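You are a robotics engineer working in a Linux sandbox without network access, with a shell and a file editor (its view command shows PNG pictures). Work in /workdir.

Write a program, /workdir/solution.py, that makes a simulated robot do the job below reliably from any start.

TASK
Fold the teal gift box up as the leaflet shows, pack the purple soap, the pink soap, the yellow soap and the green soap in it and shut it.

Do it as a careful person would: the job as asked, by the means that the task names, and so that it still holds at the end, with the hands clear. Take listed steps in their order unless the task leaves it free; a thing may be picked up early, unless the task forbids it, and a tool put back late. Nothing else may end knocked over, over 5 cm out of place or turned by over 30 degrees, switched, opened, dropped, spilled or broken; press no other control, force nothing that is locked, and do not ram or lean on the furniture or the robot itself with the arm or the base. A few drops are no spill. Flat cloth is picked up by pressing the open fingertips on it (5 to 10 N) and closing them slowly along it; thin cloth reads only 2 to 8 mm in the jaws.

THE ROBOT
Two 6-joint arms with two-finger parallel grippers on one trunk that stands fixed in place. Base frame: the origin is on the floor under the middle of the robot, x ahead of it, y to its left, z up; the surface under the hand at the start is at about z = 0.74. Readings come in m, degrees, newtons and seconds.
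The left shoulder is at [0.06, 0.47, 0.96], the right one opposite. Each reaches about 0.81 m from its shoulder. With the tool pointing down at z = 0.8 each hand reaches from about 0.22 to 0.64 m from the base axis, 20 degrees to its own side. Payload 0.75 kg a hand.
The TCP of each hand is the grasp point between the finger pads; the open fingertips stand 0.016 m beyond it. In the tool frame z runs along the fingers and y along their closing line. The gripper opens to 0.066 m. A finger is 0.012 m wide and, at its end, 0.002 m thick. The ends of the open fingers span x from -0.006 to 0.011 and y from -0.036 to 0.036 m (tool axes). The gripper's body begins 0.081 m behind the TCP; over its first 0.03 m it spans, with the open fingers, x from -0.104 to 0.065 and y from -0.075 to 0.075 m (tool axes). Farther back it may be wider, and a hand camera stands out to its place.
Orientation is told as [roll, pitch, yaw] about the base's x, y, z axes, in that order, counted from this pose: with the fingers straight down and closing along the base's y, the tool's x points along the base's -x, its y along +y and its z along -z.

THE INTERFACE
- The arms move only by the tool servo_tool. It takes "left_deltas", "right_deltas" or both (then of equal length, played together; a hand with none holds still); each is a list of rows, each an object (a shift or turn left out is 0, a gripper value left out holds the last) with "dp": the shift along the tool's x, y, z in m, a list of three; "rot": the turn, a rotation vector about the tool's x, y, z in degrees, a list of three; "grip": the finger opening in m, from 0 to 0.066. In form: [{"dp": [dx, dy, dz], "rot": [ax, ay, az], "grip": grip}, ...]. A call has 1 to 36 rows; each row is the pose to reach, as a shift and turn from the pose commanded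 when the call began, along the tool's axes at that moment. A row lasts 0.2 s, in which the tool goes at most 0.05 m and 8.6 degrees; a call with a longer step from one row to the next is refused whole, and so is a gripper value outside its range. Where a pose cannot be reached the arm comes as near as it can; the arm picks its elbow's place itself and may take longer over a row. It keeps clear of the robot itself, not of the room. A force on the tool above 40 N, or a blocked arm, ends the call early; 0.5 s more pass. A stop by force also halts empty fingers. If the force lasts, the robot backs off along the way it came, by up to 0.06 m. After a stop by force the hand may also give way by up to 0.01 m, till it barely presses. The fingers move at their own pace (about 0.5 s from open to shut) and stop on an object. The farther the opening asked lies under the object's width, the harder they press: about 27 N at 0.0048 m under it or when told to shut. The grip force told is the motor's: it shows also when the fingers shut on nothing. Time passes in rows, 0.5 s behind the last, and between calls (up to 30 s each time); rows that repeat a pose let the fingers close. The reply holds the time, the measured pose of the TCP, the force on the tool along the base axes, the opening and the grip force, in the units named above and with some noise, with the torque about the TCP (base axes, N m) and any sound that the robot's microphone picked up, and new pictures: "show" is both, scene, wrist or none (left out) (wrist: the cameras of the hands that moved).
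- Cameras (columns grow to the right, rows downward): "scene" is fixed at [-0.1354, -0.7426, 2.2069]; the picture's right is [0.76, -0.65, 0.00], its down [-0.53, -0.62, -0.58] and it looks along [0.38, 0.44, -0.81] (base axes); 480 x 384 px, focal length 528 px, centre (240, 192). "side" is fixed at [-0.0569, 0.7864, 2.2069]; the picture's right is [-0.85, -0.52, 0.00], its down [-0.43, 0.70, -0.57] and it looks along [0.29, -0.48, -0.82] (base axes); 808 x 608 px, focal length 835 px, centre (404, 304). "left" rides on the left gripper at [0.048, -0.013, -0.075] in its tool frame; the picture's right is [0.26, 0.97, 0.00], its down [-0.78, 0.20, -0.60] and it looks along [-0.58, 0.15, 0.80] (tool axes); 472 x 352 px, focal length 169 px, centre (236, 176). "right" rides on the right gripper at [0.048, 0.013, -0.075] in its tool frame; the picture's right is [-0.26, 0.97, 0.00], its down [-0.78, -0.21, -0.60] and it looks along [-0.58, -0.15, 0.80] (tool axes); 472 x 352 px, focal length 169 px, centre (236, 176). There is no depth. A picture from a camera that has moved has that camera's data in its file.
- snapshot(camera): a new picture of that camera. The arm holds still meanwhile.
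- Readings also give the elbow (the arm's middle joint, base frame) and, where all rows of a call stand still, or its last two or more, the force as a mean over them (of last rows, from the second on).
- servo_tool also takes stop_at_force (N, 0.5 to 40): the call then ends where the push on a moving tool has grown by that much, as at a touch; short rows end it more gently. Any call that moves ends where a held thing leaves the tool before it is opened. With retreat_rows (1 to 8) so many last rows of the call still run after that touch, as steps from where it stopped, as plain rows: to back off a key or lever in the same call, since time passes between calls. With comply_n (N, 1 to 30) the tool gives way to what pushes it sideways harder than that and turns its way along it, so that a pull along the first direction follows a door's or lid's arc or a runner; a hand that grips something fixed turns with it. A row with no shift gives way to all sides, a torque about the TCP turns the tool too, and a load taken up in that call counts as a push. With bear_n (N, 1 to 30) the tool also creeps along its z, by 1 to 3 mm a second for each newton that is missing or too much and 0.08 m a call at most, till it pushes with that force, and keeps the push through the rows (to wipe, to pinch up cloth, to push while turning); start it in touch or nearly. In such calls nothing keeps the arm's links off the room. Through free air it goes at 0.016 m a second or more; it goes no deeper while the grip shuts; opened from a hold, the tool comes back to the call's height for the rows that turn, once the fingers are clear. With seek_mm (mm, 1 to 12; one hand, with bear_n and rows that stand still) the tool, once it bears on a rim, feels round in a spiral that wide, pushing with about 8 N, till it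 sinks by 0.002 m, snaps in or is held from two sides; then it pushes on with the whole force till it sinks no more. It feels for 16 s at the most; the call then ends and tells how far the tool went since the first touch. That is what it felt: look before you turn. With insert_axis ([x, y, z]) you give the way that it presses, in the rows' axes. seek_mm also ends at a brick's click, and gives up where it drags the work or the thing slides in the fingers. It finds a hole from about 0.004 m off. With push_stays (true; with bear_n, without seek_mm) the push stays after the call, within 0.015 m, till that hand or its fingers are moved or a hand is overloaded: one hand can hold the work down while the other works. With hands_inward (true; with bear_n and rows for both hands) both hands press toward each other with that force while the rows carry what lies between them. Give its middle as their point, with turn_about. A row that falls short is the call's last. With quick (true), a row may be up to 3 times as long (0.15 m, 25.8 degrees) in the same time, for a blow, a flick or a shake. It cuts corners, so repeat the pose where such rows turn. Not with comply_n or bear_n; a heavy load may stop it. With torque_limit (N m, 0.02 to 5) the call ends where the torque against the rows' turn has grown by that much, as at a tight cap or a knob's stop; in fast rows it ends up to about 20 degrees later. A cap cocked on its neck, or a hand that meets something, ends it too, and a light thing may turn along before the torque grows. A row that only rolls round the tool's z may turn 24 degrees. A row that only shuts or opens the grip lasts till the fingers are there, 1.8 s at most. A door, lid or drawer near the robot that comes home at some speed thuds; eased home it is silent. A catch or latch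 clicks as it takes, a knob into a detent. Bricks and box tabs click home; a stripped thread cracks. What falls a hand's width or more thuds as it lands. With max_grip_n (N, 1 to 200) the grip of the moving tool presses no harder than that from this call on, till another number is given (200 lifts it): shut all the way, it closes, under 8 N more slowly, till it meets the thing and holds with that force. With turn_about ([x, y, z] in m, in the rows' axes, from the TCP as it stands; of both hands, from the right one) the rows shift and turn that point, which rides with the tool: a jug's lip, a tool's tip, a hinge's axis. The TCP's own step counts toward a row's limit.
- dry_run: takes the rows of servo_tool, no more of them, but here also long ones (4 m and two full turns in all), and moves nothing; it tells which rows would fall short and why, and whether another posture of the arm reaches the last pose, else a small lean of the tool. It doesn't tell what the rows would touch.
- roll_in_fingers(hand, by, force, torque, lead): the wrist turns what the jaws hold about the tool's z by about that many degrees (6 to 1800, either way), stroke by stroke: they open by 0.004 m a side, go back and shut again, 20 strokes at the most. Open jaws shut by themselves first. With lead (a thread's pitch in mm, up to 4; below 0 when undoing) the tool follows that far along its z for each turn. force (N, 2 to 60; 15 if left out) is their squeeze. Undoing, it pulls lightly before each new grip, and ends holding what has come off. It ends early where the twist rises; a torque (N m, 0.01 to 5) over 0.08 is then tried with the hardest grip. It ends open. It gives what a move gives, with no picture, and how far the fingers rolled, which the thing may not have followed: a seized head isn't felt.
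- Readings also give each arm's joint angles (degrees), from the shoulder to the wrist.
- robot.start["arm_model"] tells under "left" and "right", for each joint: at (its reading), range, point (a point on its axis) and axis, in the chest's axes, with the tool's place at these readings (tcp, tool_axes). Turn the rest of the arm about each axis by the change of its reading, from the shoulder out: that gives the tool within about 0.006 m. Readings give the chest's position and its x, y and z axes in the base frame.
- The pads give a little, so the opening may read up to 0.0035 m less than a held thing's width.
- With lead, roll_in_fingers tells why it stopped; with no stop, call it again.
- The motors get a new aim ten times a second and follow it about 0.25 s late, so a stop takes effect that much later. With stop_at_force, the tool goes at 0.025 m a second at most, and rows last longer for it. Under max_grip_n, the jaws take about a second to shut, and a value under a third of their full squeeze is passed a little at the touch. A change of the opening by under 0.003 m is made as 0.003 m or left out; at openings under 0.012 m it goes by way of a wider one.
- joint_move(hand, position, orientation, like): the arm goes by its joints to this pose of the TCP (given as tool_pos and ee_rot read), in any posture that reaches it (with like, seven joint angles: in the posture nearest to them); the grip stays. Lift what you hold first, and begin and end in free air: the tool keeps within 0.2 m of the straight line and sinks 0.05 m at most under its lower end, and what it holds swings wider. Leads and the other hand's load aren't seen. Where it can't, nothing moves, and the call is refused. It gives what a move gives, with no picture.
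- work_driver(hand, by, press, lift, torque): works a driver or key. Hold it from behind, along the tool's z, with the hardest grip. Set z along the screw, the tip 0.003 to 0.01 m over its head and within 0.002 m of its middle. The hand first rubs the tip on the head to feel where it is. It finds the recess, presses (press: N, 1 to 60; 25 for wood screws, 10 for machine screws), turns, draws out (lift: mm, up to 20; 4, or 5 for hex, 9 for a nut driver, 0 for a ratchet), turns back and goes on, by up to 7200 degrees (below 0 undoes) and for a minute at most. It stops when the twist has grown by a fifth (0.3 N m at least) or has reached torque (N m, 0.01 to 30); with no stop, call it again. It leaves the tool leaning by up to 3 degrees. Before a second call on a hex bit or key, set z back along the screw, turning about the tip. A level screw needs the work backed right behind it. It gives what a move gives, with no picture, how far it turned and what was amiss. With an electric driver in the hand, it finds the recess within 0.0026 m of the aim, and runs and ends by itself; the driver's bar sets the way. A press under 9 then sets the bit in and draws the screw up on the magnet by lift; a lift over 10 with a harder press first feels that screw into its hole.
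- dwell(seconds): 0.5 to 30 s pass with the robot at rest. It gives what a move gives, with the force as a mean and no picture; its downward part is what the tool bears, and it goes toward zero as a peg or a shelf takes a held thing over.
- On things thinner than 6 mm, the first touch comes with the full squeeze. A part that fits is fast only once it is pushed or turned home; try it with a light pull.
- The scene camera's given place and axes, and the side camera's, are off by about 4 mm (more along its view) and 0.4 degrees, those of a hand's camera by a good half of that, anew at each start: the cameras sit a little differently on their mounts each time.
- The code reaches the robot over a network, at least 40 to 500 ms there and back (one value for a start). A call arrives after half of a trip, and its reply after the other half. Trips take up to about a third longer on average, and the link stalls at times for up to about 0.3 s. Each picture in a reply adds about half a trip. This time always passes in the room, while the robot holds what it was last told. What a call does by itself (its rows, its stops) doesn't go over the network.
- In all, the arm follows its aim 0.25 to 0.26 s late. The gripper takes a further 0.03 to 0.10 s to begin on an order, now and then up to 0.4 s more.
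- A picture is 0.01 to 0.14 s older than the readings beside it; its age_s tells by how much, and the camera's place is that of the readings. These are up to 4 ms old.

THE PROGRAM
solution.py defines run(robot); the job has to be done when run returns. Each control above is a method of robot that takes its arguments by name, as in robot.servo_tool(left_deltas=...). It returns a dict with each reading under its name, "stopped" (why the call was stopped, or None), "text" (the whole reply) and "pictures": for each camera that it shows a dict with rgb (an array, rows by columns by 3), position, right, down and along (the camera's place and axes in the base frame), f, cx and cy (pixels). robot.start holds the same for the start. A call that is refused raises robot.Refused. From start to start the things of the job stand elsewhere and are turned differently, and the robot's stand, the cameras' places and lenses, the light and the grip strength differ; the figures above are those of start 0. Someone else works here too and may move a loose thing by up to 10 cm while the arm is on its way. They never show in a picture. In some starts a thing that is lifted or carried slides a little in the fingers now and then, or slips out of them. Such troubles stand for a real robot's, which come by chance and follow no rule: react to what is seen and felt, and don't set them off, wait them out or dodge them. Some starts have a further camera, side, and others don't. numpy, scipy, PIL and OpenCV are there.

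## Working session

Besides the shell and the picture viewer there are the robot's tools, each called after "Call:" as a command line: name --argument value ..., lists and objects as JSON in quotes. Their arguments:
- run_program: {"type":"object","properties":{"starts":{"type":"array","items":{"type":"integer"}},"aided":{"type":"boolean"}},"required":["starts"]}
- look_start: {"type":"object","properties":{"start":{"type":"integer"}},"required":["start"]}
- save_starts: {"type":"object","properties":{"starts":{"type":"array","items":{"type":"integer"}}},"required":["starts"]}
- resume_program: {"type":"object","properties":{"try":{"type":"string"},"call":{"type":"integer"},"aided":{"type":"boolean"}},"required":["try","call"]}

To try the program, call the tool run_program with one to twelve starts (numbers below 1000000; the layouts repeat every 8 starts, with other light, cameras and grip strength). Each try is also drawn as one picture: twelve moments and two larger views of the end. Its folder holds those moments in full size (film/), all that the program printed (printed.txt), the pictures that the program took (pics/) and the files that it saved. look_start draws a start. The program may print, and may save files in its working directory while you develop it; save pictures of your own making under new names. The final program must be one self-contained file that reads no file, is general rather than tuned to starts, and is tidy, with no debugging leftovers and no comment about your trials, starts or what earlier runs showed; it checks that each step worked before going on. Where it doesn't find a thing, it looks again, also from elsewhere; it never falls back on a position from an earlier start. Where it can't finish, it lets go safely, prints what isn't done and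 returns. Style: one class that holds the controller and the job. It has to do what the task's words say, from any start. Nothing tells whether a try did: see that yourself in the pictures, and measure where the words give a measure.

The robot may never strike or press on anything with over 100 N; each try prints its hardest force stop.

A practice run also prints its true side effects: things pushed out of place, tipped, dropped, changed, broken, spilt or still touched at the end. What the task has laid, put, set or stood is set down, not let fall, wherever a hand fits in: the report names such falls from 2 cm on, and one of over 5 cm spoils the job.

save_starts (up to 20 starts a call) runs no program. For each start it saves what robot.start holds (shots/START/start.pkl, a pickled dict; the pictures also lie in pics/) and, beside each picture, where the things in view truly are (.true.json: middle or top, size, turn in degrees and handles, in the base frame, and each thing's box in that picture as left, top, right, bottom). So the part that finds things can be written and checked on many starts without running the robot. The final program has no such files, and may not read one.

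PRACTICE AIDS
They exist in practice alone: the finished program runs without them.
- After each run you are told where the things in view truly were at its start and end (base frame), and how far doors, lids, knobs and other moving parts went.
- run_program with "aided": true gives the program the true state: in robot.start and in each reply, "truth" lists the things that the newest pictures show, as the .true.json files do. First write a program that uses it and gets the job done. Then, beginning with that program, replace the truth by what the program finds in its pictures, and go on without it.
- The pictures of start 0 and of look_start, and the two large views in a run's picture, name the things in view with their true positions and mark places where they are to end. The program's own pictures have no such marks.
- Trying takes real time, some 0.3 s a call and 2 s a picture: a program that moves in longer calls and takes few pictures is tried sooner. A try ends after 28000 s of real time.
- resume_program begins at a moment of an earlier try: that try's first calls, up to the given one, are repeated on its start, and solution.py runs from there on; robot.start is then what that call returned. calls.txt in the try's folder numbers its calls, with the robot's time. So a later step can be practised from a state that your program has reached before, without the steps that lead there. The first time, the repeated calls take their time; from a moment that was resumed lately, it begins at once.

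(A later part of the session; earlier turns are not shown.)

```bash
cd /workdir; cat dev/p4_fold.py
```

```text
    # ---- folding the tray ----

    def hold_down(self, hand, spot, force=10.0, yaw=-90, lean=25, height=None, frame=None):
        """Pin the card to the table with the fingertips."""
        def at(z, push=0):
            return self.pose(hand, (*spot, z), yaw, lean, grip=0.05, push=(0, 0, -push), frame=frame)
        self.travel({hand: at(0.02)}, height)
        self.follow({hand: [at(0.004), at(0.004, force)]})

    def shift_box(self, x, short=0.006, over=0.006):
        """Take the box between the outer fingers of both hands and slide it, square to the robot,
        to that distance from the table's edge, unless it is there within these margins."""
        def at(hand, z, squeeze=0.0, down=0.0, touch=True, frame=None):
            side = np.radians(self.folds[hand + " side"])
            y = 0.1129 + (max(0.04 * np.cos(side) - 0.01 * np.sin(side), 0) if touch else 0.04 * np.cos(side) + 0.008)
            if self.folds[hand + " side"] > 10:
                z, down = z + 0.005, 0.0
            return self.pose(hand, (along, y, z), 0, 10, 90, 0.05, 1, (0, -squeeze, -down), frame)
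        along = 0.03 if self.folds["left side"] < 45 else 0.0
        target = np.array([self.edge + x, 0, self.box[2], 0])
        aim = target.copy()
        for attempt in range(5):
            error = self.box - target
            if -short < error[0] < over and abs(error[1]) < 0.025 and abs(error[3]) < 3:
                return
            aim -= np.clip(error, -0.008, 0.008) * [attempt > 0, 0, 0, 0]
            self.approach(lambda: {hand: at(hand, 0.02, touch=False) for hand in HANDS})
            self.both(lambda hand: [at(hand, 0.001, touch=False), at(hand, 0, 0, 1.5, touch=False),
                                    at(hand, 0, 0, 1), at(hand, 0, 3, 1)], step=0.008)
            self.both(lambda hand: [at(hand, 0, 3, 1, frame=frame) for frame in np.linspace(self.box, aim, 4)],
                      step=0.015, hold=2)
            self.box = aim.copy()
            self.both(lambda hand: [at(hand, 0), at(hand, 0.005, touch=False), at(hand, 0.05, touch=False)])
            self.inspect()
        raise Trouble("the box does not slide to its place")

    def scoop(self, hand, x, y, z, toward=90, push=(0, 0, 0), frame=None):
        """The goal that puts the lower finger of the open, leaning hand there, pad up."""
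        return self.pose(hand, (x, y, z), toward - 90, 45, toward, OPEN, 1, push, frame)

    def edge_scoop(self, hand, x, y, z, eased=0.0, ahead=0.0):
        """A scoop that fits between the table's edge and the robot's body; fully eased it is a plain one."""
        return self.pose(hand, (x, y, z), -15 + 12 * eased, 35 + 10 * eased, 60 + 27 * eased, OPEN, 1, (ahead, 0, 0))

    def flap_arc(self, hand, x, crease, radii, angles, force=0.0, frame=None):
        """Goals that lead the lower fingertip round a crease along x, behind the flap."""
        goals = []
        for radius, angle in np.broadcast(radii, angles):
            sin, cos = np.sin(np.radians(angle)), np.cos(np.radians(angle))
            push = force * np.array([0, -sin, cos])
            goals.append(self.scoop(hand, x, crease + radius * cos + 0.003 * sin,
                                    max(0.004, CARD / 2 + radius * sin - 0.003 * cos), 90, push, frame))
        return goals

    def start_side(self, hand):
        """Bend a side up a little by its front ear, which hangs over the table's edge."""
        def at(y, z):
            return self.edge_scoop(hand, x, y, z)
        self.shift_box(0.043, 0.005, 0.006)
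        x = self.edge - 0.028 - self.box[0]
        self.approach(lambda: {hand: at(0.167, 0.01)})
        self.hold_down(OTHER[hand], (-0.005, 0.0))
        self.follow({hand: [at(0.165, -0.008), at(0.143, -0.008), at(0.137, 0.008), at(0.131, 0.022)]}, step=0.005)
        self.wait(2)
        self.report("side started")
        self.follow({hand: [at(0.14, 0.005), at(0.17, 0.005)]}, step=0.01)

    def fold_side(self, hand):
        """Get under a started side and bend it far over, from where it springs back nearly upright."""
        def arc(angles, force=0.0):
            return self.flap_arc(hand, 0, 0.1114, 0.03, angles, force)
        self.shift_box(0.05, 0.012, 0.1)
        self.approach(lambda: {hand: self.scoop(hand, 0, 0.167, 0.015)})
        self.hold_down(OTHER[hand], (0, 0))
        self.follow({hand: [self.scoop(hand, 0, 0.163, 0.004)] + arc(range(10, 101, 10), 2.5)}, step=0.01)
        self.steer({hand: arc((112, 122, 128, 130), 2.5)}, 2, step=0.01)
        self.wait(10)
        self.report("side over")
        self.follow({hand: arc(range(120, 49, -10)) + [self.scoop(hand, 0, 0.155, 0.03)]}, step=0.01)

    def fold_ears(self, ears):
        """Take one hand's front ear and the other's back ear by their faces and swing them in."""
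        def at(hand, angle, side=85, grip=None):
            end = -1 if "front" in ears[hand] else 1
            name = ears[hand].replace(hand, "left")
            rotation, shift = panel_poses({"left side": side, name: angle})[name]
            tip = rotation @ [end * 0.0937, 0.1284, CARD / 2] + shift
            lean = np.interp(angle, [50, 90, 130, 145], [0, 18, 18, 12])
            return self.pose(hand, tip, (end - 1) * 90 - end * angle, lean, 90 + end * (90 - angle), grip)
        self.shift_box(0.086, 0.012, 0.03)
        start = {hand: max(self.folds[ears[hand]], 0) for hand in HANDS}
        self.approach(lambda: {hand: at(hand, start[hand], 72, 0.042) for hand in HANDS})
        self.both(lambda hand: [at(hand, start[hand], 80, 0.02)])
        self.grasp(HANDS, 200, 0.0008, 0.005)
        self.both(lambda hand: [at(hand, angle) for angle in np.linspace(start[hand] + 10, 145, 14)], step=0.01)
        self.wait(8)
        self.report("ear over")
        self.check_grip(HANDS, 0.0008, 0.005)
        self.both(lambda hand: [at(hand, angle, 80) for angle in range(135, 84, -10)], step=0.01)
        self.release(HANDS, 0.016)

    def raise_front(self, hand):
        """Lift the front wall, which hangs over the table's edge, from its side."""
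        def at(angle, y):
            sin, cos = np.sin(np.radians(angle)), np.cos(np.radians(angle))
            return self.edge_scoop(hand, -0.0592 - radius * cos - 0.009 * sin, y, 0.053 * sin - 0.009 * cos,
                                   min(angle / 90, 1), 1.5 * sin ** 3)
        self.shift_box(0.086)
        radius = self.box[0] - 0.0592 - (self.edge - 0.031)
        self.approach(lambda: {hand: self.edge_scoop(hand, -0.0592 - radius, 0.13, 0.01)})
        self.hold_down(OTHER[hand], (0.025, 0.0), 15, yaw=90, lean=30)
        self.follow({hand: [at(0, 0.128), at(0, 0.1), at(10, 0.094)]}, step=0.005, hold=0)
        self.follow({hand: [at(angle, 0.094) for angle in range(20, 101, 10)]}, step=0.01)
        self.wait(10)
        self.report("front up")
        self.follow({hand: [at(angle, 0.094) for angle in range(90, 29, -10)]
                     + [at(30, 0.135), self.edge_scoop(hand, -0.09, 0.16, 0.03)]}, step=0.01)

    def roll_front(self, hand):
        """Roll the inner wall over with the far finger. The other hand holds its side: upright, the side
        stops the front wall; leaning out, it props the ridge with its ear, so that the inner crease bends."""
        def side(y, z, out, grip, push=0):
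            return self.pose(other, (0.025, y, z), 0, *polar(10, out), grip, push=(0, 0, -push))

        def at(x, z, grip, back, ahead=0.0, down=0.0):
            return self.pose(hand, (x, 0.053, z), -90, *polar(-back, 18), grip, 1, (ahead, 0, -down))
        other = OTHER[hand]
        curled = self.folds["top"] + self.folds["inner"] > 45
        entry = BEHIND_CURL if curled else BEHIND_WALL
        self.shift_box(0.143, 0.015, 0.02)
        self.approach(lambda: {other: side(0.116, 0.008, 0, 0.042)}, 0.08)
        self.follow({other: [side(0.112, 0.007, 1.5, 0.012)]})
        self.grasp([other], 200, 0.0008, 0.005)
        self.follow({other: [side(0.112, 0.005, 1.5, 0, 12)]})
        self.folds[other + " side"] = 88
        self.travel({hand: at(*entry[0])}, 0.09)
        self.follow({hand: [at(*goal) for goal in entry[1:]]}, step=0.004, swing=3)
        for tight in (0.004 * curled, 0.004):
            for out, x, z, grip, *rest in ROLL:
                self.follow({hand: [at(x - tight, z, grip - 2 * tight, *rest)],
                             other: [side(0.112, 0.005, out, 0, 12)]}, step=0.003, swing=3)
                self.report("roll")
            with suppress(Trouble):
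                self.grasp([hand], 200, 0.006, 0.012)
                break
        self.check_grip([hand], 0.006, 0.012)
        self.folds.update(front=90, top=58, inner=121)
        self.report("squeezed")

    def press_top(self, hand):
        """Bear on the ridge of the rolled wall with the shut fingers, a little under the arm's force limit."""
        def at(z, down=0.0):
            return self.pose(hand, (-0.0515, 0.07, z), 0, 27, 48, 0, push=(0, 0, -down))
        self.approach(lambda: {hand: at(0.058)}, 0.06)
        down = 10.0
        for _ in range(4):
            self.follow({hand: [at(0.042, down)]}, step=0.003, hold=3)
            self.report("press", down, self.reading[hand + "_contact_force"], self.tip(hand))
            missing = 34 - np.linalg.norm(self.reading[hand + "_contact_force"])
            if missing < 2.5:
                break
            down += min(0.7 * missing, 8)
        self.wait(4)
        self.report("pressed")

    def lock_front(self, hand):
        """Roll the front wall over the ears and press its tabs home, while
        the pinching hand drags the inner wall down."""
        other = OTHER[hand]
        self.roll_front(hand)
        self.follow({other: [self.eased(other)]})
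        self.release([other], 0.03)
        self.grasp([hand], 10, 0.006, 0.012)
        self.press_top(other)
        for down in (10, 15, 19):
            self.follow({hand: [(*self.goal[hand][:3], -down * Z)]}, hold=8)
            self.report("dragged")
        self.wait(3)
        self.release([hand], 0.02)
        self.report("released")
        self.folds.update(top=85, inner=95)
        self.press_top(hand)

    # ---- folding the lid ----

    def pinch(self, hand, grip=None, frame=None):
        """The goal that has the front wall between the fingers."""
        return self.pose(hand, (-0.056, 0.045, 0.014), -90, 18, grip=grip, frame=frame)

    def take_tray(self, hand, x, y, yaw):
        """Grip the front wall and slide the box to that place."""
        self.approach(lambda: {hand: self.pinch(hand, 0.04)})
        self.grasp([hand], 200, 0.006, 0.014)
        start, self.box = self.box, np.array([x, y, self.box[2], yaw])
        self.follow({hand: [self.pinch(hand, frame=frame) for frame in np.linspace(start, self.box, 7)]}, step=0.012)
        self.check_grip([hand], 0.006, 0.014)

    def move_tray(self, x, y, yaw):
        """Slide the tray to that place, unless it stands there."""
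        for _ in range(4):
            if np.all(np.abs(self.box - [x, y, 0, yaw]) < [0.02, 0.02, 1, 6]):
                return
            self.take_tray("left", x, y, yaw)
            self.release(["left"], 0.035)
            self.inspect()
        raise Trouble("the box does not slide to its place")

    def get_under(self, hand, outside, inside):
        """Tip the tray with the other hand, which holds it, and slide a finger under the lid.
        Two functions give the finger's goals."""
        other = OTHER[hand]
        self.approach(lambda: {hand: outside()}, 0.07)
        axes, origin = self.box_frame()
        position, rotation = self.goal[other][:2]
        pivot, tip = origin - 0.0607 * axes[:, 0], turn(axes[:, 1], -10)
        self.follow({other: [(pivot + tip @ (position - pivot), tip @ rotation, None, np.zeros(3))]}, swing=3)
        self.report("tipped")
        self.follow({hand: [inside()]}, step=0.012)
        self.follow({other: [(position, rotation, None, -3 * Z)]}, swing=3)
        self.release([other], 0.035)

    def sideways(self):
        """The frame, square to the robot, of the box that stands with its lid to the right."""
        return self.box + [0, 0, 0, 90]

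    def fold_flap(self, hand, name, angle):
        """Bend a flap of the lid over to that angle, from which it springs back."""
        def frame():
            return self.sideways() if name == "tuck" else self.box

        def arc(angles, force=0.0):
            radii = np.interp(angles, [60, 110], [0.028, 0.023])
            return self.flap_arc(hand, along, crease, radii, angles, force, frame())

        def beyond(distance, z):
            return self.scoop(hand, along, crease + distance, z, frame=frame())
        other = OTHER[hand]
        if name == "tuck":
            self.take_tray(other, self.edge + 0.135, 0.085, -90)
            along, crease, spot, extra = -0.04, 0.2087, (0.04, -0.145), 3
        else:
            self.take_tray(other, self.edge + 0.1, SIGN[other] * 0.05, 0)
            along, crease, spot, extra = 0.162, 0.107, (0.14, 0.0), 1
        self.get_under(hand, lambda: beyond(0.05, 0.006), lambda: beyond(0.018, 0.005))
        self.hold_down(other, spot, 15, height=0.09, frame=frame())
        self.report("held")
        self.follow({hand: arc(np.linspace(30, angle - 30, 9), 2.5)}, step=0.01)
        self.steer({hand: arc(angle - np.array([25, 12, 4, 0]), 2.5)}, extra, step=0.01)
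        self.wait(10)
        self.report("flap over")
        self.follow({hand: arc(angle * np.linspace(1, 0.5, 7)) + [beyond(0.025, 0.05)]}, step=0.01)

    def raise_back(self):
        """Lift the lid by its end till the back wall stands against the ears."""
        def at(y, z):
            return self.scoop("right", -0.035, y, z, frame=self.sideways())

        def arc(angles):
            return self.flap_arc("right", -0.035, 0.0592, 0.128, angles, 0.8, self.sideways())
        self.take_tray("left", self.edge + 0.135, 0.085, -90)
        self.get_under("right", lambda: at(0.242, 0.006), lambda: at(0.187, 0.006))
        self.hold_down("left", (0.04, 0.012), 12, yaw=90, frame=self.sideways())
        self.follow({"right": arc(range(10, 101, 10))}, step=0.012)
        self.wait(10)
        self.report("back up")
        self.folds["back"] = 45
        self.follow({"right": arc(range(90, 39, -10)) + [at(0.21, 0.1)]}, step=0.012)

    def shut_lid(self):
        """The right hand brings the lid down. The left one straddles the front wall, and its inner
        finger keeps the tuck steep till the tuck's edge is down behind the wall."""
        def on_lid(back, lid, away=0.0):
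            lid = 53 if bent else lid
            reach = np.interp(lid, [8, 25, 40, 53], [0.095, 0.075, 0.062, 0.052])
            lean = np.interp(lid, [8, 25, 40, 53], [50, 48, 45, 47])
            rotation, shift = panel_poses({"back": back, "lid": lid})["lid"]
            x, _, z = rotation @ [0.1003 + reach, 0, -0.003] + shift
            force = rotation[:, 2] * 0.1 / reach * (away == 0)
            return self.pose("right", (0, x + away, z), 0, lean, 90, OPEN, -1, (0, force[0], force[2]), self.sideways())

        def on_back(lean, ahead, down):
            return self.pose("right", (0, 0.0625, 0.03), 0, lean, 90, OPEN, 1, (0, -ahead, -down), self.sideways())

        def on_front(y, z, lean=25, grip=0.033, ahead=0.0):
            return self.pose("left", (0, y, z), 0, lean, 90, grip, 1, (0, -ahead, 0), self.sideways())

        def guide(*steps):
            self.steer({"left": [on_front(0.0635, 0.021, lean, grip, 1.2) for lean, grip, _, _ in steps],
                        "right": [on_back(lean, 1.2, down) for _, _, lean, down in steps]},
                       2, step=0.008, max_grip_n=10)
        self.move_tray(self.edge + 0.115, 0.03, -90)
        bent = self.folds["lid"] > 22
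        back = self.folds["back"] + self.folds["lid"] - 53 * bent
        self.approach(lambda: {"left": on_front(0.074, 0.02, 35, 0), "right": on_lid(back - 5, 0, 0.04)})
        self.follow({"left": [on_front(0.064, 0.02, 35, 0)]})
        self.follow({"right": [on_lid(back, 0), on_lid(65, 8), on_lid(88, 12)]}, step=0.008)
        self.steer({"right": [on_lid(90, lid) for lid in (25, 40, 53)],
                    "left": [on_front(0.064, 0.02, 35, 0)] * 3}, 3, step=0.008)
        self.follow({"left": [on_front(0.085, 0.025, 35, 0), on_front(0.111, 0.051)],
                     "right": [on_back(40, 0, 2)]}, step=0.01)
        self.report("ready")
        self.folds.update(back=90, lid=53)
        self.look()
        self.steer({"left": [on_front(0.091, 0.048), on_front(0.079, 0.042, ahead=1.2),
                             on_front(0.069, 0.036, ahead=1.2)],
                    "right": [on_back(40, ahead, 2) for ahead in (0, 1, 1.2)]}, 2, step=0.008)
        guide((26, 0.031, 38, 2), (29, 0.028, 32, 3), (33, 0.024, 26, 3.5), (37, 0.021, 21, 4), (38, 0.021, 19, 5))
        for _ in range(2):
            if self.tip("right", -1)[2] > 0.059:
                guide((38, 0.028, 19, 5), (38, 0.021, 19, 7))
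        if self.tip("right", -1)[2] > 0.064:
            raise Trouble("the lid does not come down")
        self.report("guide", self.width("left"), self.tip("left", -1), self.tip("right", -1))
        # The left jaws may have clamped the wall: they open a little before they leave.
        for y, z, ahead in (*np.linspace((0.068, 0.0175, 1.2), (0.079, 0.0445, 0), 5), (0.133, 0.059, 0)):
            self.follow({"left": [on_front(y, z, 38, 0.027, ahead)], "right": [on_back(19, 0, 5)]}, step=0.008)
            self.report("w")
        self.report("left out")
        self.follow({"right": [on_back(16, 0, 5), on_back(12, 0, 7)]}, step=0.008)
        self.wait(3)
        self.report("pressed")

    def press_lid(self):
        """Press down a lid that stands ajar with its tuck inside."""
        def at(z, down=0.0):
            return self.pose("left", (0, 0, z), 0, 15, 90, 0, push=(0, 0, -down), frame=self.sideways())
        self.approach(lambda: {"left": at(0.07)})
        self.follow({"left": [at(0.052), at(0.041, 7)]}, step=0.004)
        self.wait(3)
        self.report("pressed")

    def settled_lid(self):
        """The angle of back wall and lid together, once the card has had time to spring back."""
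        self.attempt(self.rise_to, self.over_box)
        self.wait(15)
        self.inspect(SHUT, SPRUNG, {name: self.folds[name] for name in SHUT})
        return self.folds["back"] + self.folds["lid"]

    # ---- the soaps ----

    def take_soap(self, name):
        """Look at a soap from close by and grip it. Gives the hand, and a function that
        makes its goal with the soap that high over some frame."""
        def at(frame, height, grip=None, back=0.0):
            return self.pose(hand, (-back, 0, 0.007 + height), 0, lean, 180, grip, frame=frame)
        hand = "left" if self.soaps[name][1] > 0 else "right"
        for _ in range(3):
            soap = self.soaps[name]
            for lean in (15, 25, 35):
                if all(self.reaches(hand, at(soap + [0.01, 0, 0, 0], height)) for height in (0, 0.07)):
                    break
            self.travel({hand: at(soap, 0.06, OPEN, (lean - 15) / 1000)}, 0.07, hold=2)
            if not self.find_soap(name, [self.shot(hand)]):
                raise Trouble("the %s soap is not where it was" % name)
            if np.linalg.norm((self.soaps[name] - soap)[:2]) < 0.025:
                break
        soap = self.soaps[name]
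        in_box = np.all(np.abs(self.in_box_frame(soap)) < [0.06, 0.11])
        self.follow({hand: [at(soap, 0.03, 0.048 if in_box else 0.06), at(soap, CARD * in_box)]}, step=0.01, hold=2)
        self.grasp([hand], 15, 0.012, 0.045)
        self.carrier = hand
        return hand, at

    def in_box_frame(self, place):
        axes, origin = self.box_frame()
        return (axes.T @ (place[:3] - origin))[:2]

    def set_down(self, hand, goal):
        self.check_grip([hand], 0.012, 0.045)
        self.follow({hand: [goal]}, step=0.006, hold=2)
        self.carrier = None
        self.release([hand], self.width(hand) + 0.007)
        self.follow({hand: [self.eased(hand), self.raised(self.goal[hand], 0.07)]})

    def in_the_way(self, name):
        x, y, _, yaw = self.soaps[name]
        return abs(y) - np.abs(turn(Z, yaw)[1]) @ SOAP / 2 < CLEAR

    def park_soap(self, name):
        """Set a soap down at the nearest free place beside the room that the folding needs."""
        hand, at = self.take_soap(name)
        soap, others = self.soaps[name], [place for other, place in self.soaps.items() if other != name]
        places = [np.array([x, SIGN[hand] * y, soap[2], 0]) for x in self.edge + np.arange(0.07, 0.33, 0.02)
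                  for y in CLEAR + np.arange(0.04, 0.2, 0.02)]
        free = [place for place in places if all(np.linalg.norm((place - other)[:2]) > 0.085 for other in others)]
        place = min(free, key=lambda place: np.linalg.norm((place - soap)[:2]))
        self.follow({hand: [at(soap, 0.025), at(place, 0.025)]}, step=0.015)
        self.set_down(hand, at(place, -0.001))

    def clear_table(self):
        """Find the soaps and move those that lie in the way."""
        for _ in range(8):
            self.find_soaps(list(SOAP_HUES))
            names = [name for name in SOAP_HUES if self.in_the_way(name)]
            if not names:
                return
            self.attempt(self.park_soap, names[0])
        raise Trouble("the soaps cannot be moved out of the way")

    def pack_soap(self, name, slot):
        """Carry a soap low to the tray's side, lift it over the wall and lay it in its slot."""
        def by_box(y):
            axes, origin = self.box_frame()
            return np.r_[origin + axes @ [0.004, y, CARD], self.box[3]]
        hand, at = self.take_soap(name)
        soap = self.soaps[name]
        if abs(self.in_box_frame(soap)[1]) < 0.11:
            self.follow({hand: [at(soap, 0.051)]}, step=0.015)
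        else:
            self.follow({hand: [at(soap, 0.025), at(by_box(SIGN[hand] * 0.21), 0.023)]}, step=0.015, hold=2)
            self.check_grip([hand], 0.012, 0.045)
            self.look()
            self.follow({hand: [at(by_box(SIGN[hand] * 0.16), height) for height in (0.023, 0.048)]}, step=0.015)
        self.follow({hand: [at(by_box(slot), 0.048)]}, step=0.015)
        self.set_down(hand, at(by_box(slot), -0.001))
        self.report("packed")

    def pack(self):
        """Lay the soaps in a row, from the tray's sides inward."""
        self.move_tray(self.edge + 0.105, 0, 0)
        self.find_soaps(list(SOAP_HUES))
        self.rise_to(self.over_box)
        for name in SOAP_HUES:
            free = [slot for slot in SLOTS if slot not in self.packed.values()]
            slot = free[0 if self.soaps[name][1] > 0 else -1]
            for _ in range(4):
                self.attempt(self.pack_soap, name, slot)
                if not self.find_soap(name, self.inspect(), CARD):
                    self.find_soaps([name])
                    self.rise_to(self.over_box)
                self.report("in box", name, self.in_box_frame(self.soaps[name]) - [0.004, slot])
                if np.all(np.abs(self.in_box_frame(self.soaps[name]) - [0.004, slot]) < [0.018, 0.013]):
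                    self.packed[name] = slot
                    break
            else:
                raise Trouble("the %s soap is not in the box" % name)

    # ---- the job ----

    def attempt(self, step, *arguments):
        """Try a step, and back off if it goes wrong; tells whether it ran through."""
        try:
            step(*arguments)
            return True
        except Trouble as trouble:
            print("%s: %s" % (step.__name__.replace("_", " "), trouble))
            self.back_off()
            return False

    def fold(self, creases, step, *arguments):
        """Repeat a step till it is seen to have worked. For each crease that it moves,
        creases holds the angle to expect and the least that will do."""
        def short():
            return [name for name, (_, least) in creases.items() if self.folds[name] < least]
        wanted = {name: angle for name, (angle, _) in creases.items()}
        for _ in range(4):
            before = {name: self.folds[name] for name in wanted}
            halfway = {name: (before[name] + wanted[name]) / 2 for name in wanted}
            guesses = (wanted, before, halfway) if self.attempt(step, *arguments) else (before, halfway, wanted)
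            shots = self.inspect(*guesses)
            self.report_second(shots, guesses, short())
            if short():
                self.attempt(self.look_closer, shots, guesses)
            if not short():
                return
        raise Trouble("the %s does not stay folded" % short()[0])

    def prepare(self):
        if not any(self.attempt(self.survey) for _ in range(3)):
            raise Trouble("the flat box is not found")
        self.clear_table()
        self.inspect()

    def fold_sides(self):
        for hand in HANDS:
            self.fold({hand + " side": (20, 12), hand + " front ear": (6, ANY)}, self.start_side, hand)
        for hand in HANDS:
            self.fold({hand + " side": (76, 64)}, self.fold_side, hand)

    def fold_all_ears(self):
        for ears in (("left front ear", "right back ear"), ("left back ear", "right front ear")):
            self.fold(dict.fromkeys(ears, (85, 60)), self.fold_ears, dict(zip(HANDS, ears)))

    def fold_front(self):
        self.fold({"front": (40, 26)}, self.raise_front, "left")

    def lock(self):
        creases = {"front": (90, 78), **dict.fromkeys(("top", "inner", "left side", "right side"), (90, ANY))}
        self.fold(creases, self.lock_front, "left")
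        self.folds.update(dict.fromkeys(creases, 90))

    def fold_flaps(self):
        for hand in HANDS:
            self.fold({hand + " wing": (98, 90)}, self.fold_flap, hand, hand + " wing", 161)
        self.fold({"tuck": (66, 42)}, self.fold_flap, "right", "tuck", 124)

    def fold_back(self):
        self.fold({"back": (45, 30)}, self.raise_back)

    def shut(self):
        for _ in range(5):
            self.attempt(self.shut_lid)
            angle = self.settled_lid()
            if 145 < angle <= 172:
                self.attempt(self.press_lid)
                angle = self.settled_lid()
            if angle > 170:
                return
        raise Trouble("the lid does not stay shut")

    def stages(self):
        return (("find the box and the soaps", self.prepare), ("fold the sides up", self.fold_sides),
                ("fold the ears in", self.fold_all_ears), ("fold the front wall up", self.fold_front),
                ("roll the inner wall over", self.lock), ("fold the lid's flaps", self.fold_flaps),
                ("fold the back wall up", self.fold_back), ("pack the soaps", self.pack), ("shut the lid", self.shut))

    def work(self):
        stages = self.stages()
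        for number, (_, stage) in enumerate(stages):
            try:
                stage()
            except Trouble as trouble:
                print("Giving up: %s. Not done: %s." % (trouble, ", ".join(name for name, _ in stages[number:])))
                self.back_off()
                self.attempt(self.rise_to, self.over_box)
                return
        print("The box is folded, packed and shut.")
```

```bash
cd /workdir; cat dev/p0_head.py dev/p1_arm.py
```

```text
"""Fold the teal gift box as its leaflet shows, pack the four soaps in it and shut it.

The hand cameras and the arms are first calibrated on the flat blank. From then on a model of the cut
pattern is fitted to the pictures before each touch and after each step, so that every crease is seen
to have stayed folded before the next one is begun. Card springs back, so creases are bent well past
their angle and held. The joints are soft, so a goal carries the force with which the fingers are to push.

Lengths are in metres, angles in degrees and forces in newtons.
"""
import re
from contextlib import suppress
from functools import partial

import cv2
import numpy as np
from scipy.ndimage import map_coordinates
from scipy.optimize import least_squares
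from scipy.spatial.transform import Rotation

HANDS = ("left", "right")
SIGN = {"left": 1, "right": -1}
OTHER = {"left": "right", "right": "left"}
X, Y, Z = np.eye(3)
DOWN = np.diag([-1.0, 1.0, -1.0])  # tool axes at roll, pitch, yaw = 0
TIP = np.array([0.0015, 0.0, 0.016])  # middle of the fingertips, tool frame
OPEN = 0.066
CARD = 0.003
SOAP = np.array([0.062, 0.036, 0.018])
SOAP_HUES = {"purple": (240, 305), "pink": (315, 375), "yellow": (44, 75), "green": (100, 152)}
SLOTS = (0.073, 0.0245, -0.0245, -0.073)  # the soaps' places across the tray
SHUT = {"back": 87, "lid": 94, "tuck": 85}  # the creases of the shut box
SPRUNG = {"back": 52, "lid": 52, "tuck": 66}  # and of one whose lid has sprung open again
ANY = -90  # as a crease's least angle: any will do
NEAR_BODY = 0.24  # behind this x a hand may meet the robot's body
CLEAR = 0.21  # the folding needs the table free this far to both sides
STIFFNESS = np.array([0.75, 4.8, 5.0, 0.5, 0.9, 0.2])  # of the joints, N m per degree

# How far joint offsets (degrees), the box (m, degrees) and a single picture's camera (mm, degrees) may be off.
SURVEY_SPREAD = {"offset": [1, 1, 1, 3, 3, 3], "box": [0.01, 0.01, 0.003, 2], "camera": [1.2] * 3 + [0.25] * 3}
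LOOK_SPREAD = {"offset": [0.2] * 3 + [0.5] * 3, "box": [0.01, 0.01, 0.0002, 4], "camera": [0.3] * 3 + [0.1] * 3}

# From where the hands look at the flat blank: fingertips, yaw, lean and the way that they lean.
SURVEY = (((0, 0.15, 0.11), -90, 0, 90), ((-0.1, 0.13, 0.07), -45, 0, 90), ((0.07, 0.15, 0.07), -135, 15, 135),
          ((-0.08, 0.12, 0.07), 0, 30, 90), ((0, 0.16, 0.06), -90, 35, 90))

# Silhouette edges of the +y finger (tool frame, y counted from the jaw face).
FINGER_EDGES = np.array([
    [[-0.0012, 0.0001, 0.0160], [-0.0204, 0.0054, -0.0366]],
    [[-0.0018, 0.0002, 0.0150], [0.0040, 0.0001, 0.0165]],
    [[0.0074, 0.0034, 0.0186], [0.0174, 0.0222, -0.0284]],
    [[-0.0186, 0.0079, -0.0590], [-0.0186, 0.0079, -0.0694]]])

# Rolling the front wall: the far fingertip's x and z, the opening, the hand's lean back, its push ahead and down.
BEHIND_WALL = ((-0.145, 0.045, 0, 0), (-0.118, 0.055, 0, 8, 0.5), (-0.092, 0.074, 0.01, 10, 0.6),
               (-0.064, 0.081, 0.03, 12, 0.8), (-0.043, 0.078, 0.06, 15, 1.5, 0.5),
               (-0.03, 0.067, 0.06, 22, 1.2, 1.5), (-0.022, 0.054, 0.045, 28, 1, 2))
BEHIND_CURL = ((-0.035, 0.03, OPEN, 6), (0.008, 0.037, OPEN, 6, 1.5), (0.002, 0.066, OPEN, 31, 1.5),
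               (-0.022, 0.06, 0.04, 33, 1.5))
# The same, each after the angle by which the other hand leans its side out.
ROLL = ((8, -0.021, 0.052, 0.045, 28, 1, 2), (8, -0.019, 0.04, 0.044, 18, 1.2, 4), (7, -0.022, 0.028, 0.04, 8, 1, 5),
        (5.5, -0.03, 0.019, 0.031, 3, 1, 5), (3, -0.039, 0.015, 0.022, 0, 1, 5), (1.5, -0.047, 0.013, 0.013, 0, 1, 5))


def turn(axis, degrees):
    axis = np.asarray(axis, float)
    return Rotation.from_rotvec(np.radians(degrees) * axis / np.linalg.norm(axis)).as_matrix()


def from_vector(vector):
    return Rotation.from_rotvec(vector).as_matrix()


def to_vector(matrix):
    return Rotation.from_matrix(matrix).as_rotvec()


def polar(x, y):
    return np.hypot(x, y), np.degrees(np.arctan2(y, x))


def mirrored(points):
    return [(x, -y) for x, y in points[::-1]]


def blank_panels():
    """The cut pattern in the box frame (x toward the lid, y to the left):
    name -> (parent, point on the crease, crease axis, outline)."""
    def whole(half):
        return half + mirrored(half)

    panels = {
        "base": (None, None, None, whole([(-0.0592, 0.1114), (0.0592, 0.1114)])),
        "front": ("base", (-0.0592, 0), Y, whole([(-0.1002, 0.1114), (-0.0592, 0.1114)])),
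        "top": ("front", (-0.1002, 0), Y, whole([(-0.1069, 0.109), (-0.1002, 0.109)])),
        "inner": ("top", (-0.1069, 0), Y, whole([(-0.145, 0.1067), (-0.1069, 0.109)])),
        "back": ("base", (0.0592, 0), -Y, whole([(0.0592, 0.1114), (0.1003, 0.1114)])),
        "lid": ("back", (0.1003, 0), -Y, whole([(0.1003, 0.108), (0.2087, 0.108)])),
        "tuck": ("lid", (0.2087, 0), -Y, whole([(0.2087, 0.1017), (0.2407, 0.091)]))}
    for hand, sign in SIGN.items():
        put = list if sign > 0 else mirrored
        side = hand + " side"
        ear = [(0.0557, 0.1145), (0.0557, 0.151), (0.086, 0.151), (0.106, 0.140), (0.106, 0.1145)]
        panels[side] = ("base", (0, sign * 0.1114), sign * X, put(
            [(-0.0557, 0.1114), (-0.0557, 0.1528), (0.0557, 0.1528), (0.0557, 0.1114)]))
        panels[hand + " front ear"] = (side, (-0.0557, 0), Y, put([(-x, y) for x, y in ear[::-1]]))
        panels[hand + " back ear"] = (side, (0.0557, 0), -Y, put(ear))
        panels[hand + " wing"] = ("lid", (0, sign * 0.107), sign * X, put(
            [(0.106, 0.107), (0.1123, 0.121), (0.1267, 0.1317), (0.1443, 0.140),
             (0.189, 0.140), (0.2017, 0.107)]))
    return panels


def blank_map():
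    """Each panel's number, from 1, on a 1 mm grid about the box frame's origin."""
    grid = np.zeros((1000, 1000), np.uint8)
    for number, (*_, outline) in enumerate(PANELS.values(), 1):
        cv2.fillPoly(grid, [np.round((np.array(outline)[:, ::-1] + 0.5) * 16000).astype(np.int32)], number, shift=4)
    return grid


def blank_rims():
    """Points round every panel: the panel's index, the point and the outward normal."""
    rims = []
    for index, (*_, outline) in enumerate(PANELS.values()):
        for start, end in zip(np.array(outline), np.roll(outline, -1, 0)):
            length = np.linalg.norm(end - start)
            along = (end - start) / length
            for point in start + np.arange(0.003, length - 0.002, 0.004)[:, None] * along:
                on_tab = point[0] < -0.14 and 0.04 < abs(point[1]) < 0.082
                if not on_tab:
                    rims.append((index, [*point, 0], [-along[1], along[0], 0]))
    return [np.array(column) for column in zip(*rims)]


PANELS = blank_panels()
BLANK = blank_map()
RIMS = blank_rims()


def panel_poses(folds):
    """Rotation and shift of each panel in the box frame for these crease angles."""
    poses = {}
    for name, (parent, point, axis, _) in PANELS.items():
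        if parent is None:
            poses[name] = (np.eye(3), np.zeros(3))
            continue
        rotation = turn(axis, folds.get(name, 0.0))
        pivot = np.array([*point, CARD / 2])
        outer, shift = poses[parent]
        poses[name] = (outer @ rotation, outer @ (pivot - rotation @ pivot) + shift)
    return poses


def placed_panels(box, folds):
    """Rotations and shifts of all panels in the base frame."""
    rotations, shifts = (np.array(column) for column in zip(*panel_poses(folds).values()))
    axes = turn(Z, box[3])
    return axes @ rotations, shifts @ axes.T + box[:3]


def rays_through(view, pixels):
    return np.concatenate([(pixels - view["centre"]) / view["f"], np.ones_like(pixels[..., :1])], -1) @ view["axes"]


def covered(view, pixels, panels):
    """Which of these pixels show the card."""
    rotations, shifts = panels
    eyes = np.einsum("pij,pi->pj", rotations, view["position"] - shifts)[:, None]
    ways = rays_through(view, pixels) @ rotations
    reach = (CARD / 2 - eyes[..., 2]) / (ways[..., 2] + 1e-12)
    cells = np.clip((eyes[..., :2] + reach[..., None] * ways[..., :2]) * 1000 + 500.5, 0, 999).astype(int)
    return ((BLANK[cells[..., 0], cells[..., 1]] == np.arange(1, len(shifts) + 1)[:, None]) & (reach > 0)).any(0)


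def project(view, points):
    local = (points - view["position"]) @ view["axes"].T
    depth = np.maximum(local[..., 2:], 1e-3)
    return view["centre"] + view["f"] * local[..., :2] / depth


def on_level(view, pixels, height):
    rays = rays_through(view, pixels)
    return view["position"] + rays * (height - view["position"][2]) / np.minimum(rays[..., 2:], -1e-3)


def profiles(image, pixels, normals, offsets):
    """The image sampled along a short line through each pixel."""
    at = pixels[:, None] + offsets[None, :, None] * normals[:, None] - 0.5
    return map_coordinates(image, [at[..., 1], at[..., 0]], order=1, cval=np.nan)


def peaks(score, offsets):
    """Height and sub-sample place of each row's highest peak."""
    rows = np.arange(len(score))
    best = score.argmax(1)
    inner = np.clip(best, 2, score.shape[1] - 3)
    height = score[rows, best] * (best == inner)
    near = np.arange(-2, 3)
    weight = np.maximum(score[rows[:, None], inner[:, None] + near] - 0.6 * height[:, None], 1e-9)
    return height, (weight * offsets[inner[:, None] + near]).sum(1) / weight.sum(1)


def soften(residual, scale):
    """Residuals whose squares give a Cauchy loss."""
    return np.sign(residual) * scale * np.sqrt(np.log1p((residual / scale) ** 2))


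class Trouble(Exception):
    """A step of the job did not work."""


class BoxPacker:
    def __init__(self, robot):
        self.robot = robot
        self.reading = robot.start
        self.fixed = tuple(camera for camera in robot.start["pictures"] if camera not in HANDS)  # the fixed cameras
        self.chain = {hand: self.load_chain(robot.start["arm_model"][hand]) for hand in HANDS}
        self.offset = {hand: np.zeros(6) for hand in HANDS}  # true minus read joint angles
        self.calibrated = dict(self.offset)  # the offsets as the survey found them
        self.mount = {hand: np.zeros(6) for hand in HANDS}  # hand camera's error on its mount
        self.grip = {hand: robot.start[hand + "_gripper_width"] for hand in HANDS}
        self.aim, self.command, self.heading, self.goal = {}, {}, {}, {}
        self.adrift = set()  # the hands whose commanded pose is known only roughly
        self.lag_data = {hand: [] for hand in HANDS}
        self.lag = {hand: self.fit_lag(hand) for hand in HANDS}
        for hand in HANDS:
            self.command[hand] = self.read_pose(hand)
            self.resync(hand)
        self.box = np.array([0, 0, 0.74, 0.0])  # x, y, z of the floor panel's middle, and its yaw
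        self.folds = dict.fromkeys(PANELS, 0.0)  # the creases' angles
        self.edge = None  # x of the table's front edge
        self.soaps = {}  # x, y, z, yaw where each was last seen
        self.packed = {}  # the slot of each soap that is in the box
        self.carrier = None  # the hand that holds a soap

    # ---- arm kinematics ----

    def load_chain(self, model):
        used = [0, 1, 3, 4, 5, 6]
        chest = np.array(self.reading["chest position"])
        axis = np.array(model["axis"])[used]
        return {"at": np.array(model["at"])[used], "range": np.array(model["range"])[used],
                "point": np.array(model["point"])[used] + chest,
                "axis": axis / np.linalg.norm(axis, axis=1)[:, None],
                "tcp": np.array(model["tcp"]) + chest,
                "tool": Rotation.from_matrix(np.array(model["tool_axes"]).T).as_matrix()}

    def links(self, hand, joints):
        """TCP, tool axes, and a point and the axis of each joint."""
        chain = self.chain[hand]
        turns = from_vector(chain["axis"] * np.radians(joints - chain["at"])[:, None])
        rotation, shift, points, axes = np.eye(3), np.zeros(3), [], []
        for point, axis, local in zip(chain["point"], chain["axis"], turns):
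            points.append(rotation @ point + shift)
            axes.append(rotation @ axis)
            shift = rotation @ (point - local @ point) + shift
            rotation = rotation @ local
        return rotation @ chain["tcp"] + shift, rotation @ chain["tool"], np.array(points), np.array(axes)

    def solve_joints(self, hand, position, rotation, seed):
        """Joint angles near the seed for a TCP pose, and whether the arm can take them."""
        joints = np.array(seed, float)
        for _ in range(60):
            at, tool, points, axes = self.links(hand, joints)
            error = np.r_[position - at, to_vector(rotation @ tool.T)]
            if np.abs(error).max() < 1e-5:
                break
            jacobian = np.vstack([np.cross(axes, at - points).T, axes.T])
            step = np.degrees(np.linalg.solve(jacobian.T @ jacobian + 1e-6 * np.eye(6), jacobian.T @ error))
            joints += step * min(1.0, 15.0 / np.abs(step).max())
        low, high = self.chain[hand]["range"].T
        inside = np.all(joints > low + 3) and np.all(joints < high - 3) and joints[2] > 20
        return joints, bool(inside and np.abs(error).max() < 1e-3)

    def read_pose(self, hand):
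        rotation = Rotation.from_euler("xyz", self.reading[hand + "_ee_rot"], degrees=True).as_matrix()
        return np.array(self.reading[hand + "_tool_pos"]), rotation @ DOWN

    def read_joints(self, hand):
        coarse = np.array(self.reading[hand + "_joint angles"])[[0, 1, 3, 4, 5, 6]]
        return self.solve_joints(hand, *self.read_pose(hand), coarse)[0]

    def true_pose(self, hand, joints=None):
        joints = self.read_joints(hand) if joints is None else joints
        return self.links(hand, joints + self.offset[hand])[:2]

    # ---- soft joints: sag and friction are learned and fed forward ----

    def lag_terms(self, hand, joints, heading):
        """Per joint: its gravity load, the way it last moved, and a constant."""
        at, tool, points, axes = self.links(hand, joints)
        masses = [(1, 0.8, 0.3 * points[1] + 0.7 * points[2]), (2, 0.32, 0.4 * points[2] + 0.6 * points[3]),
                  (3, 0.41, 0.3 * points[3] + 0.7 * points[4]), (4, 0.12, 0.5 * (points[4] + points[5])),
                  (5, 0.75, at + tool @ [-0.012, 0, -0.105])]
        load = np.zeros(6)
        for last, mass, centre in masses:
            arm = np.cross(centre - points[:last + 1], -9.81 * mass * Z)
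            load[:last + 1] += (arm * axes[:last + 1]).sum(1)
        return np.stack([load, -heading, np.ones(6)], 1)

    def fit_lag(self, hand):
        prior = np.array([[0, 0.1, 0], [0.14, 0.75, 0], [0.11, 0.4, 0], [0, 0.15, 0], [0, 0.15, 0], [0, 0.15, 0]])
        spread = np.array([[0.01, 0.1, 0.2], [0.05, 0.3, 0.5], [0.05, 0.2, 0.3],
                           [0.2, 0.1, 0.2], [0.2, 0.1, 0.2], [0.01, 0.1, 0.2]])
        fitted = []
        for j in range(6):
            rows = [terms[j] / 0.15 for terms, _ in self.lag_data[hand][-25:]]
            values = [lag[j] / 0.15 for _, lag in self.lag_data[hand][-25:]]
            rows += list(np.diag(1 / spread[j]))
            values += list(prior[j] / spread[j])
            fitted.append(np.linalg.lstsq(np.array(rows), np.array(values), rcond=None)[0])
        return np.array(fitted)

    def resync(self, hand):
        """Go on from the measured pose."""
        self.aim[hand], self.heading[hand] = self.read_joints(hand), np.zeros(6)
        self.rebase(hand)

    def command_for(self, hand, joints, give=0.0):
        """The pose to command so that the joints come to these angles."""
        lag = (self.lag_terms(hand, joints, self.heading[hand]) * self.lag[hand]).sum(1)
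        return self.links(hand, joints + give - lag)[:2]

    def call(self, control, **arguments):
        try:
            reply = getattr(self.robot, control)(**arguments)
        except self.robot.Refused as refusal:
            for hand in HANDS:
                self.resync(hand)
            raise Trouble("the robot refused a move: %s" % refusal) from refusal
        if control not in ("snapshot", "dry_run"):
            self.reading = reply
        return reply

    def rows(self, hand, poses):
        origin, axes = self.command[hand]
        return [{"dp": (axes.T @ (position - origin)).tolist(),
                 "rot": np.degrees(to_vector(axes.T @ rotation)).tolist(),
                 "grip": float(np.clip(grip, 0, OPEN))} for position, rotation, grip in poses]

    def clear_of_body(self, hand, poses):
        """The poses, moved ahead as far as the arm needs to keep off the robot's body."""
        for _ in range(4):
            if min(position[0] for position, _, _ in poses) > NEAR_BODY:
                break
            text = self.call("dry_run", **{hand + "_deltas": self.rows(hand, poses)})["text"]
            short = re.search(r"robot's body; short by ([\d.]+) m", text)
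            if not short:
                break
            poses = [(position + min(float(short.group(1)) + 0.001, 0.004) * X, *rest) for position, *rest in poses]
        return poses

    def play(self, tracks, hold=1, show="none", free=False, **options):
        """Run both hands' lists of (read joint angles, grip, the joints' give), one row each."""
        commands = {}
        for hand, track in tracks.items():
            commands[hand] = []
            for joints, grip, give in track:
                self.heading[hand] = np.clip(self.heading[hand] + (joints - self.aim[hand]) / 0.08, -1, 1)
                self.aim[hand], self.grip[hand] = joints, grip
                commands[hand].append((*self.command_for(hand, joints, give), grip))
            commands[hand] += commands[hand][-1:] * hold
        count, first = len(next(iter(commands.values()))), 0
        while first < count:
            parts = {hand: self.clear_of_body(hand, poses[first:first + 36]) for hand, poses in commands.items()}
            rows = {hand + "_deltas": self.rows(hand, poses) for hand, poses in parts.items()}
            reply = self.call("servo_tool", show=show if first + 36 >= count else "none", **rows, **options)
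            if not reply["stopped"] and "out of reach" not in reply["text"]:
                first += 36
                self.command.update({hand: poses[-1][:2] for hand, poses in parts.items()})
                continue
            for hand in HANDS if reply["stopped"] else list(commands):
                commands.setdefault(hand, [(*self.command[hand], self.grip[hand])] * count)
                self.command[hand] = self.read_pose(hand)
                self.adrift.add(hand)
            if "left the tool" not in str(reply["stopped"]):
                for hand in commands:
                    self.resync(hand)
                raise Trouble("the arm was " + (reply["stopped"] or "led out of reach"))
            first = min(first + int(re.search(r"row (\d+)", reply["stopped"]).group(1)), count - 1)
        if free:
            for hand in tracks:
                self.learn_lag(hand)
        return reply

    def learn_lag(self, hand):
        """Learn from a hand at rest in free air how it trails its command; after a stop, where that command is."""
        joints = self.read_joints(hand)
        lag = joints - self.solve_joints(hand, *self.command[hand], joints)[0]
        if hand in self.adrift:
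            self.command[hand] = self.command_for(hand, joints)
            self.adrift.remove(hand)
        elif np.abs(lag).max() < 4:
            self.lag_data[hand].append((self.lag_terms(hand, joints, self.heading[hand]), lag))
            self.lag[hand] = self.fit_lag(hand)

    def give(self, hand, joints, force):
        """By how much the joints give when the fingertips push with this force."""
        at, tool, points, axes = self.links(hand, joints)
        return np.cross(axes, at + tool @ TIP - points) @ force / STIFFNESS

    def tilt_and_roll(self, hand, start, goal):
        """The turn between two goals as a tilt and a roll, taken the way round that the wrist allows."""
        change = start[1].T @ goal[1]
        axis = np.cross(Z, change[:, 2])
        tilt = axis * np.arccos(np.clip(change[2, 2], -1, 1)) / (np.linalg.norm(axis) + 1e-12)
        roll = to_vector(from_vector(-tilt) @ change)[2]
        if abs(roll) > 1:
            joints = self.solve_joints(hand, goal[0], start[1] @ from_vector(tilt), start[4])[0]
            sense = np.sign(self.links(hand, joints)[3][5] @ goal[1][:, 2])
            if abs(joints[5] + sense * np.degrees(roll)) > 180:
                roll -= np.sign(roll) * 2 * np.pi
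        return tilt, roll * Z

    def follow(self, paths, step=0.025, swing=5.5, **options):
        """Lead the hands in step through lists of goals (true TCP position, rotation, grip, push)."""
        length = max(len(path) for path in paths.values())
        last = {hand: self.goal[hand] for hand in paths}
        tracks = {hand: [] for hand in paths}
        for index in range(length):
            goals = {hand: path[min(index, len(path) - 1)] for hand, path in paths.items()}
            tips = {hand: [goal[0] + goal[1] @ TIP for goal in (last[hand], goals[hand])] for hand in paths}
            turns = {hand: self.tilt_and_roll(hand, last[hand], goals[hand]) for hand in paths}
            count = 1 + int(max(max(np.linalg.norm(tips[hand][1] - tips[hand][0]) / step,
                                    np.degrees(np.linalg.norm(sum(turns[hand]))) / swing,
                                    np.linalg.norm(goals[hand][3] - last[hand][3]) / 2.1) for hand in paths))
            for hand, (position, rotation, grip, push) in goals.items():
                _, from_rotation, from_grip, from_push, joints = last[hand]
                grip = from_grip if grip is None else grip
                for part in np.arange(1, count + 1) / count:
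                    axes = from_rotation @ from_vector(turns[hand][0] * part) @ from_vector(turns[hand][1] * part)
                    tip = tips[hand][0] + (tips[hand][1] - tips[hand][0]) * part
                    joints, possible = self.solve_joints(hand, tip - axes @ TIP, axes, joints)
                    if not possible:
                        raise Trouble("the %s hand cannot reach %s" % (hand, np.round(position, 3)))
                    give = self.give(hand, joints, from_push + (push - from_push) * part)
                    tracks[hand].append((joints - self.offset[hand], from_grip + (grip - from_grip) * part, give))
                last[hand] = (position, rotation, grip, push, joints)
        self.goal.update(last)
        return self.play(tracks, **options)

    def steer(self, paths, limit, **options):
        """Follow the paths goal by goal, and push up to limit harder where a soft waist joint gave way."""
        extra = {hand: np.zeros(3) for hand in paths}
        for goals in zip(*paths.values()):
            self.follow({hand: [(*goal[:3], goal[3] + extra[hand])] for hand, goal in zip(paths, goals)}, **options)
            for hand in paths:
                at, tool, points, axes = self.links(hand, self.aim[hand])
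                lever = np.cross(axes[0], at + tool @ TIP - points[0])
                torque = (self.aim[hand] - self.read_joints(hand))[0] * STIFFNESS[0]
                force = extra[hand] + torque * lever / (lever @ lever)
                extra[hand] = force * min(1.0, limit / (np.linalg.norm(force) + 1e-9))
            self.report("steer")

    def rebase(self, hand):
        """Take the joints' present aim as the goal to go on from."""
        joints = self.aim[hand] + self.offset[hand]
        self.goal[hand] = (*self.links(hand, joints)[:2], self.grip[hand], np.zeros(3), joints)

    # ---- poses in the box frame, given for the left hand and mirrored for the right ----

    def box_frame(self, frame=None):
        frame = self.box if frame is None else frame
        return turn(Z, frame[3]), frame[:3]

    def pose(self, hand, tip, yaw=-90.0, lean=0.0, toward=90.0, grip=None, finger=0, push=(0, 0, 0), frame=None):
        """The goal that puts the fingertips' middle (or finger +1 or -1) at tip. The tool
        is turned by yaw, then its wrist leans by lean toward that compass direction."""
        mirror = np.diag([1.0, SIGN[hand], 1.0])
        rotation = turn(turn(Z, toward) @ Y, lean) @ turn(Z, yaw) @ DOWN
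        width = self.grip[hand] if grip is None else grip
        position = np.asarray(tip, float) - rotation @ (TIP + finger * width / 2 * Y)
        axes, origin = self.box_frame(frame)
        return origin + axes @ mirror @ position, axes @ mirror @ rotation @ mirror, grip, axes @ mirror @ push

    def tip(self, hand, finger=0):
        """Where the fingertips are now, in that hand's (mirrored) box frame."""
        position, rotation = self.true_pose(hand)
        width = self.reading[hand + "_gripper_width"]
        point = position + rotation @ (TIP + SIGN[hand] * finger * width / 2 * Y)
        axes, origin = self.box_frame()
        return axes.T @ (point - origin) * [1, SIGN[hand], 1]

    def headroom(self):
        """A height over the table that clears the box."""
        rotations, shifts = placed_panels(np.zeros(4), self.folds)
        return max(((rotations[RIMS[0], 2] * RIMS[1]).sum(1) + shifts[RIMS[0], 2]).max() + 0.028, 0.07)

    def raised(self, goal, height=None):
        """The goal without push, lifted till both open fingertips are that high over the table."""
        position, rotation, grip = goal[:3]
        lowest = (position + rotation @ TIP)[2] - abs(rotation[2, 1]) * OPEN / 2 - self.box[2]
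        height = self.headroom() if height is None else height
        return position + max(height - lowest, 0) * Z, rotation, grip, np.zeros(3)

    def eased(self, hand):
        """The hand's present goal without its push."""
        return (*self.goal[hand][:3], np.zeros(3))

    def travel(self, goals, height=None, **options):
        """Bring the hands to these goals by way of that height."""
        paths = {hand: [self.raised(self.goal[hand], height), self.raised(goal, height), goal]
                 for hand, goal in goals.items()}
        return self.follow(paths, free=True, **options)

    def both(self, goals, **options):
        """Lead both hands through the goals that a function gives for a hand."""
        return self.follow({hand: goals(hand) for hand in HANDS}, **options)

    def wait(self, seconds):
        self.call("dwell", seconds=seconds)

    def width(self, hand):
        return self.reading[hand + "_gripper_width"]

    def grasp(self, hands, force, least, most):
        """Shut the fingers with that force on something whose thickness lies between least and most."""
        shut = {hand: [(*self.goal[hand][:2], 0.0, self.goal[hand][3])] for hand in hands}
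        self.follow(shut, hold=5, max_grip_n=force)
        self.check_grip(hands, least, most)

    def check_grip(self, hands, least, most):
        for hand in hands:
            if not least < self.width(hand) < most:
                raise Trouble("the %s hand holds %.1f mm" % (hand, 1000 * self.width(hand)))

    def release(self, hands, width):
        self.follow({hand: [(*self.goal[hand][:2], width, np.zeros(3))] for hand in hands}, hold=2)

    def back_off(self):
        """Set down what is carried, ease off, open the fingers and draw both hands back the way that they point."""
        def draw(hand, shift, grip=None, **options):
            position, rotation = self.true_pose(hand)
            with suppress(Trouble):
                self.follow({hand: [(position + shift, rotation, grip, np.zeros(3))]}, step=0.01, **options)
        if self.carrier and self.width(self.carrier) > 0.012:
            draw(self.carrier, (0.008 - self.tip(self.carrier)[2]) * Z, stop_at_force=12)
        self.carrier = None
        for hand in HANDS:
            draw(hand, 0.0, min(self.width(hand) + 0.025, OPEN), hold=2)
        for hand in HANDS:
            draw(hand, -0.04 * self.goal[hand][1][:, 2])

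    def reaches(self, hand, goal):
        return self.solve_joints(hand, goal[0], goal[1], self.goal[hand][4])[1]

    def table(self):
        """The robot's own frame, at the table's height."""
        return self.box * [0, 0, 1, 0]

    def over_box(self, hand):
        """The pose from which the hand's camera sees the whole box."""
        return self.pose(hand, (0.38, 0.165, 0.17), -90, 35, grip=OPEN, frame=self.table())

    def over_middle(self, hand):
        """The pose from which the hand's camera looks straight down into the box."""
        return self.pose(hand, (0.38, 0.1, 0.15), 0, 0, grip=OPEN, frame=self.table())

    def over_side(self, hand):
        """The pose from which the hand's camera sees its side of the table."""
        return self.pose(hand, (0.42, 0.33, 0.19), -90, 15, grip=OPEN, frame=self.table())

    def rise_to(self, pose):
        """Lift the hands over everything and take them to that pose."""
        height = self.headroom() + 0.03
        self.both(lambda hand: [self.eased(hand), self.raised(self.goal[hand], height), pose(hand)], hold=2, free=True)
```

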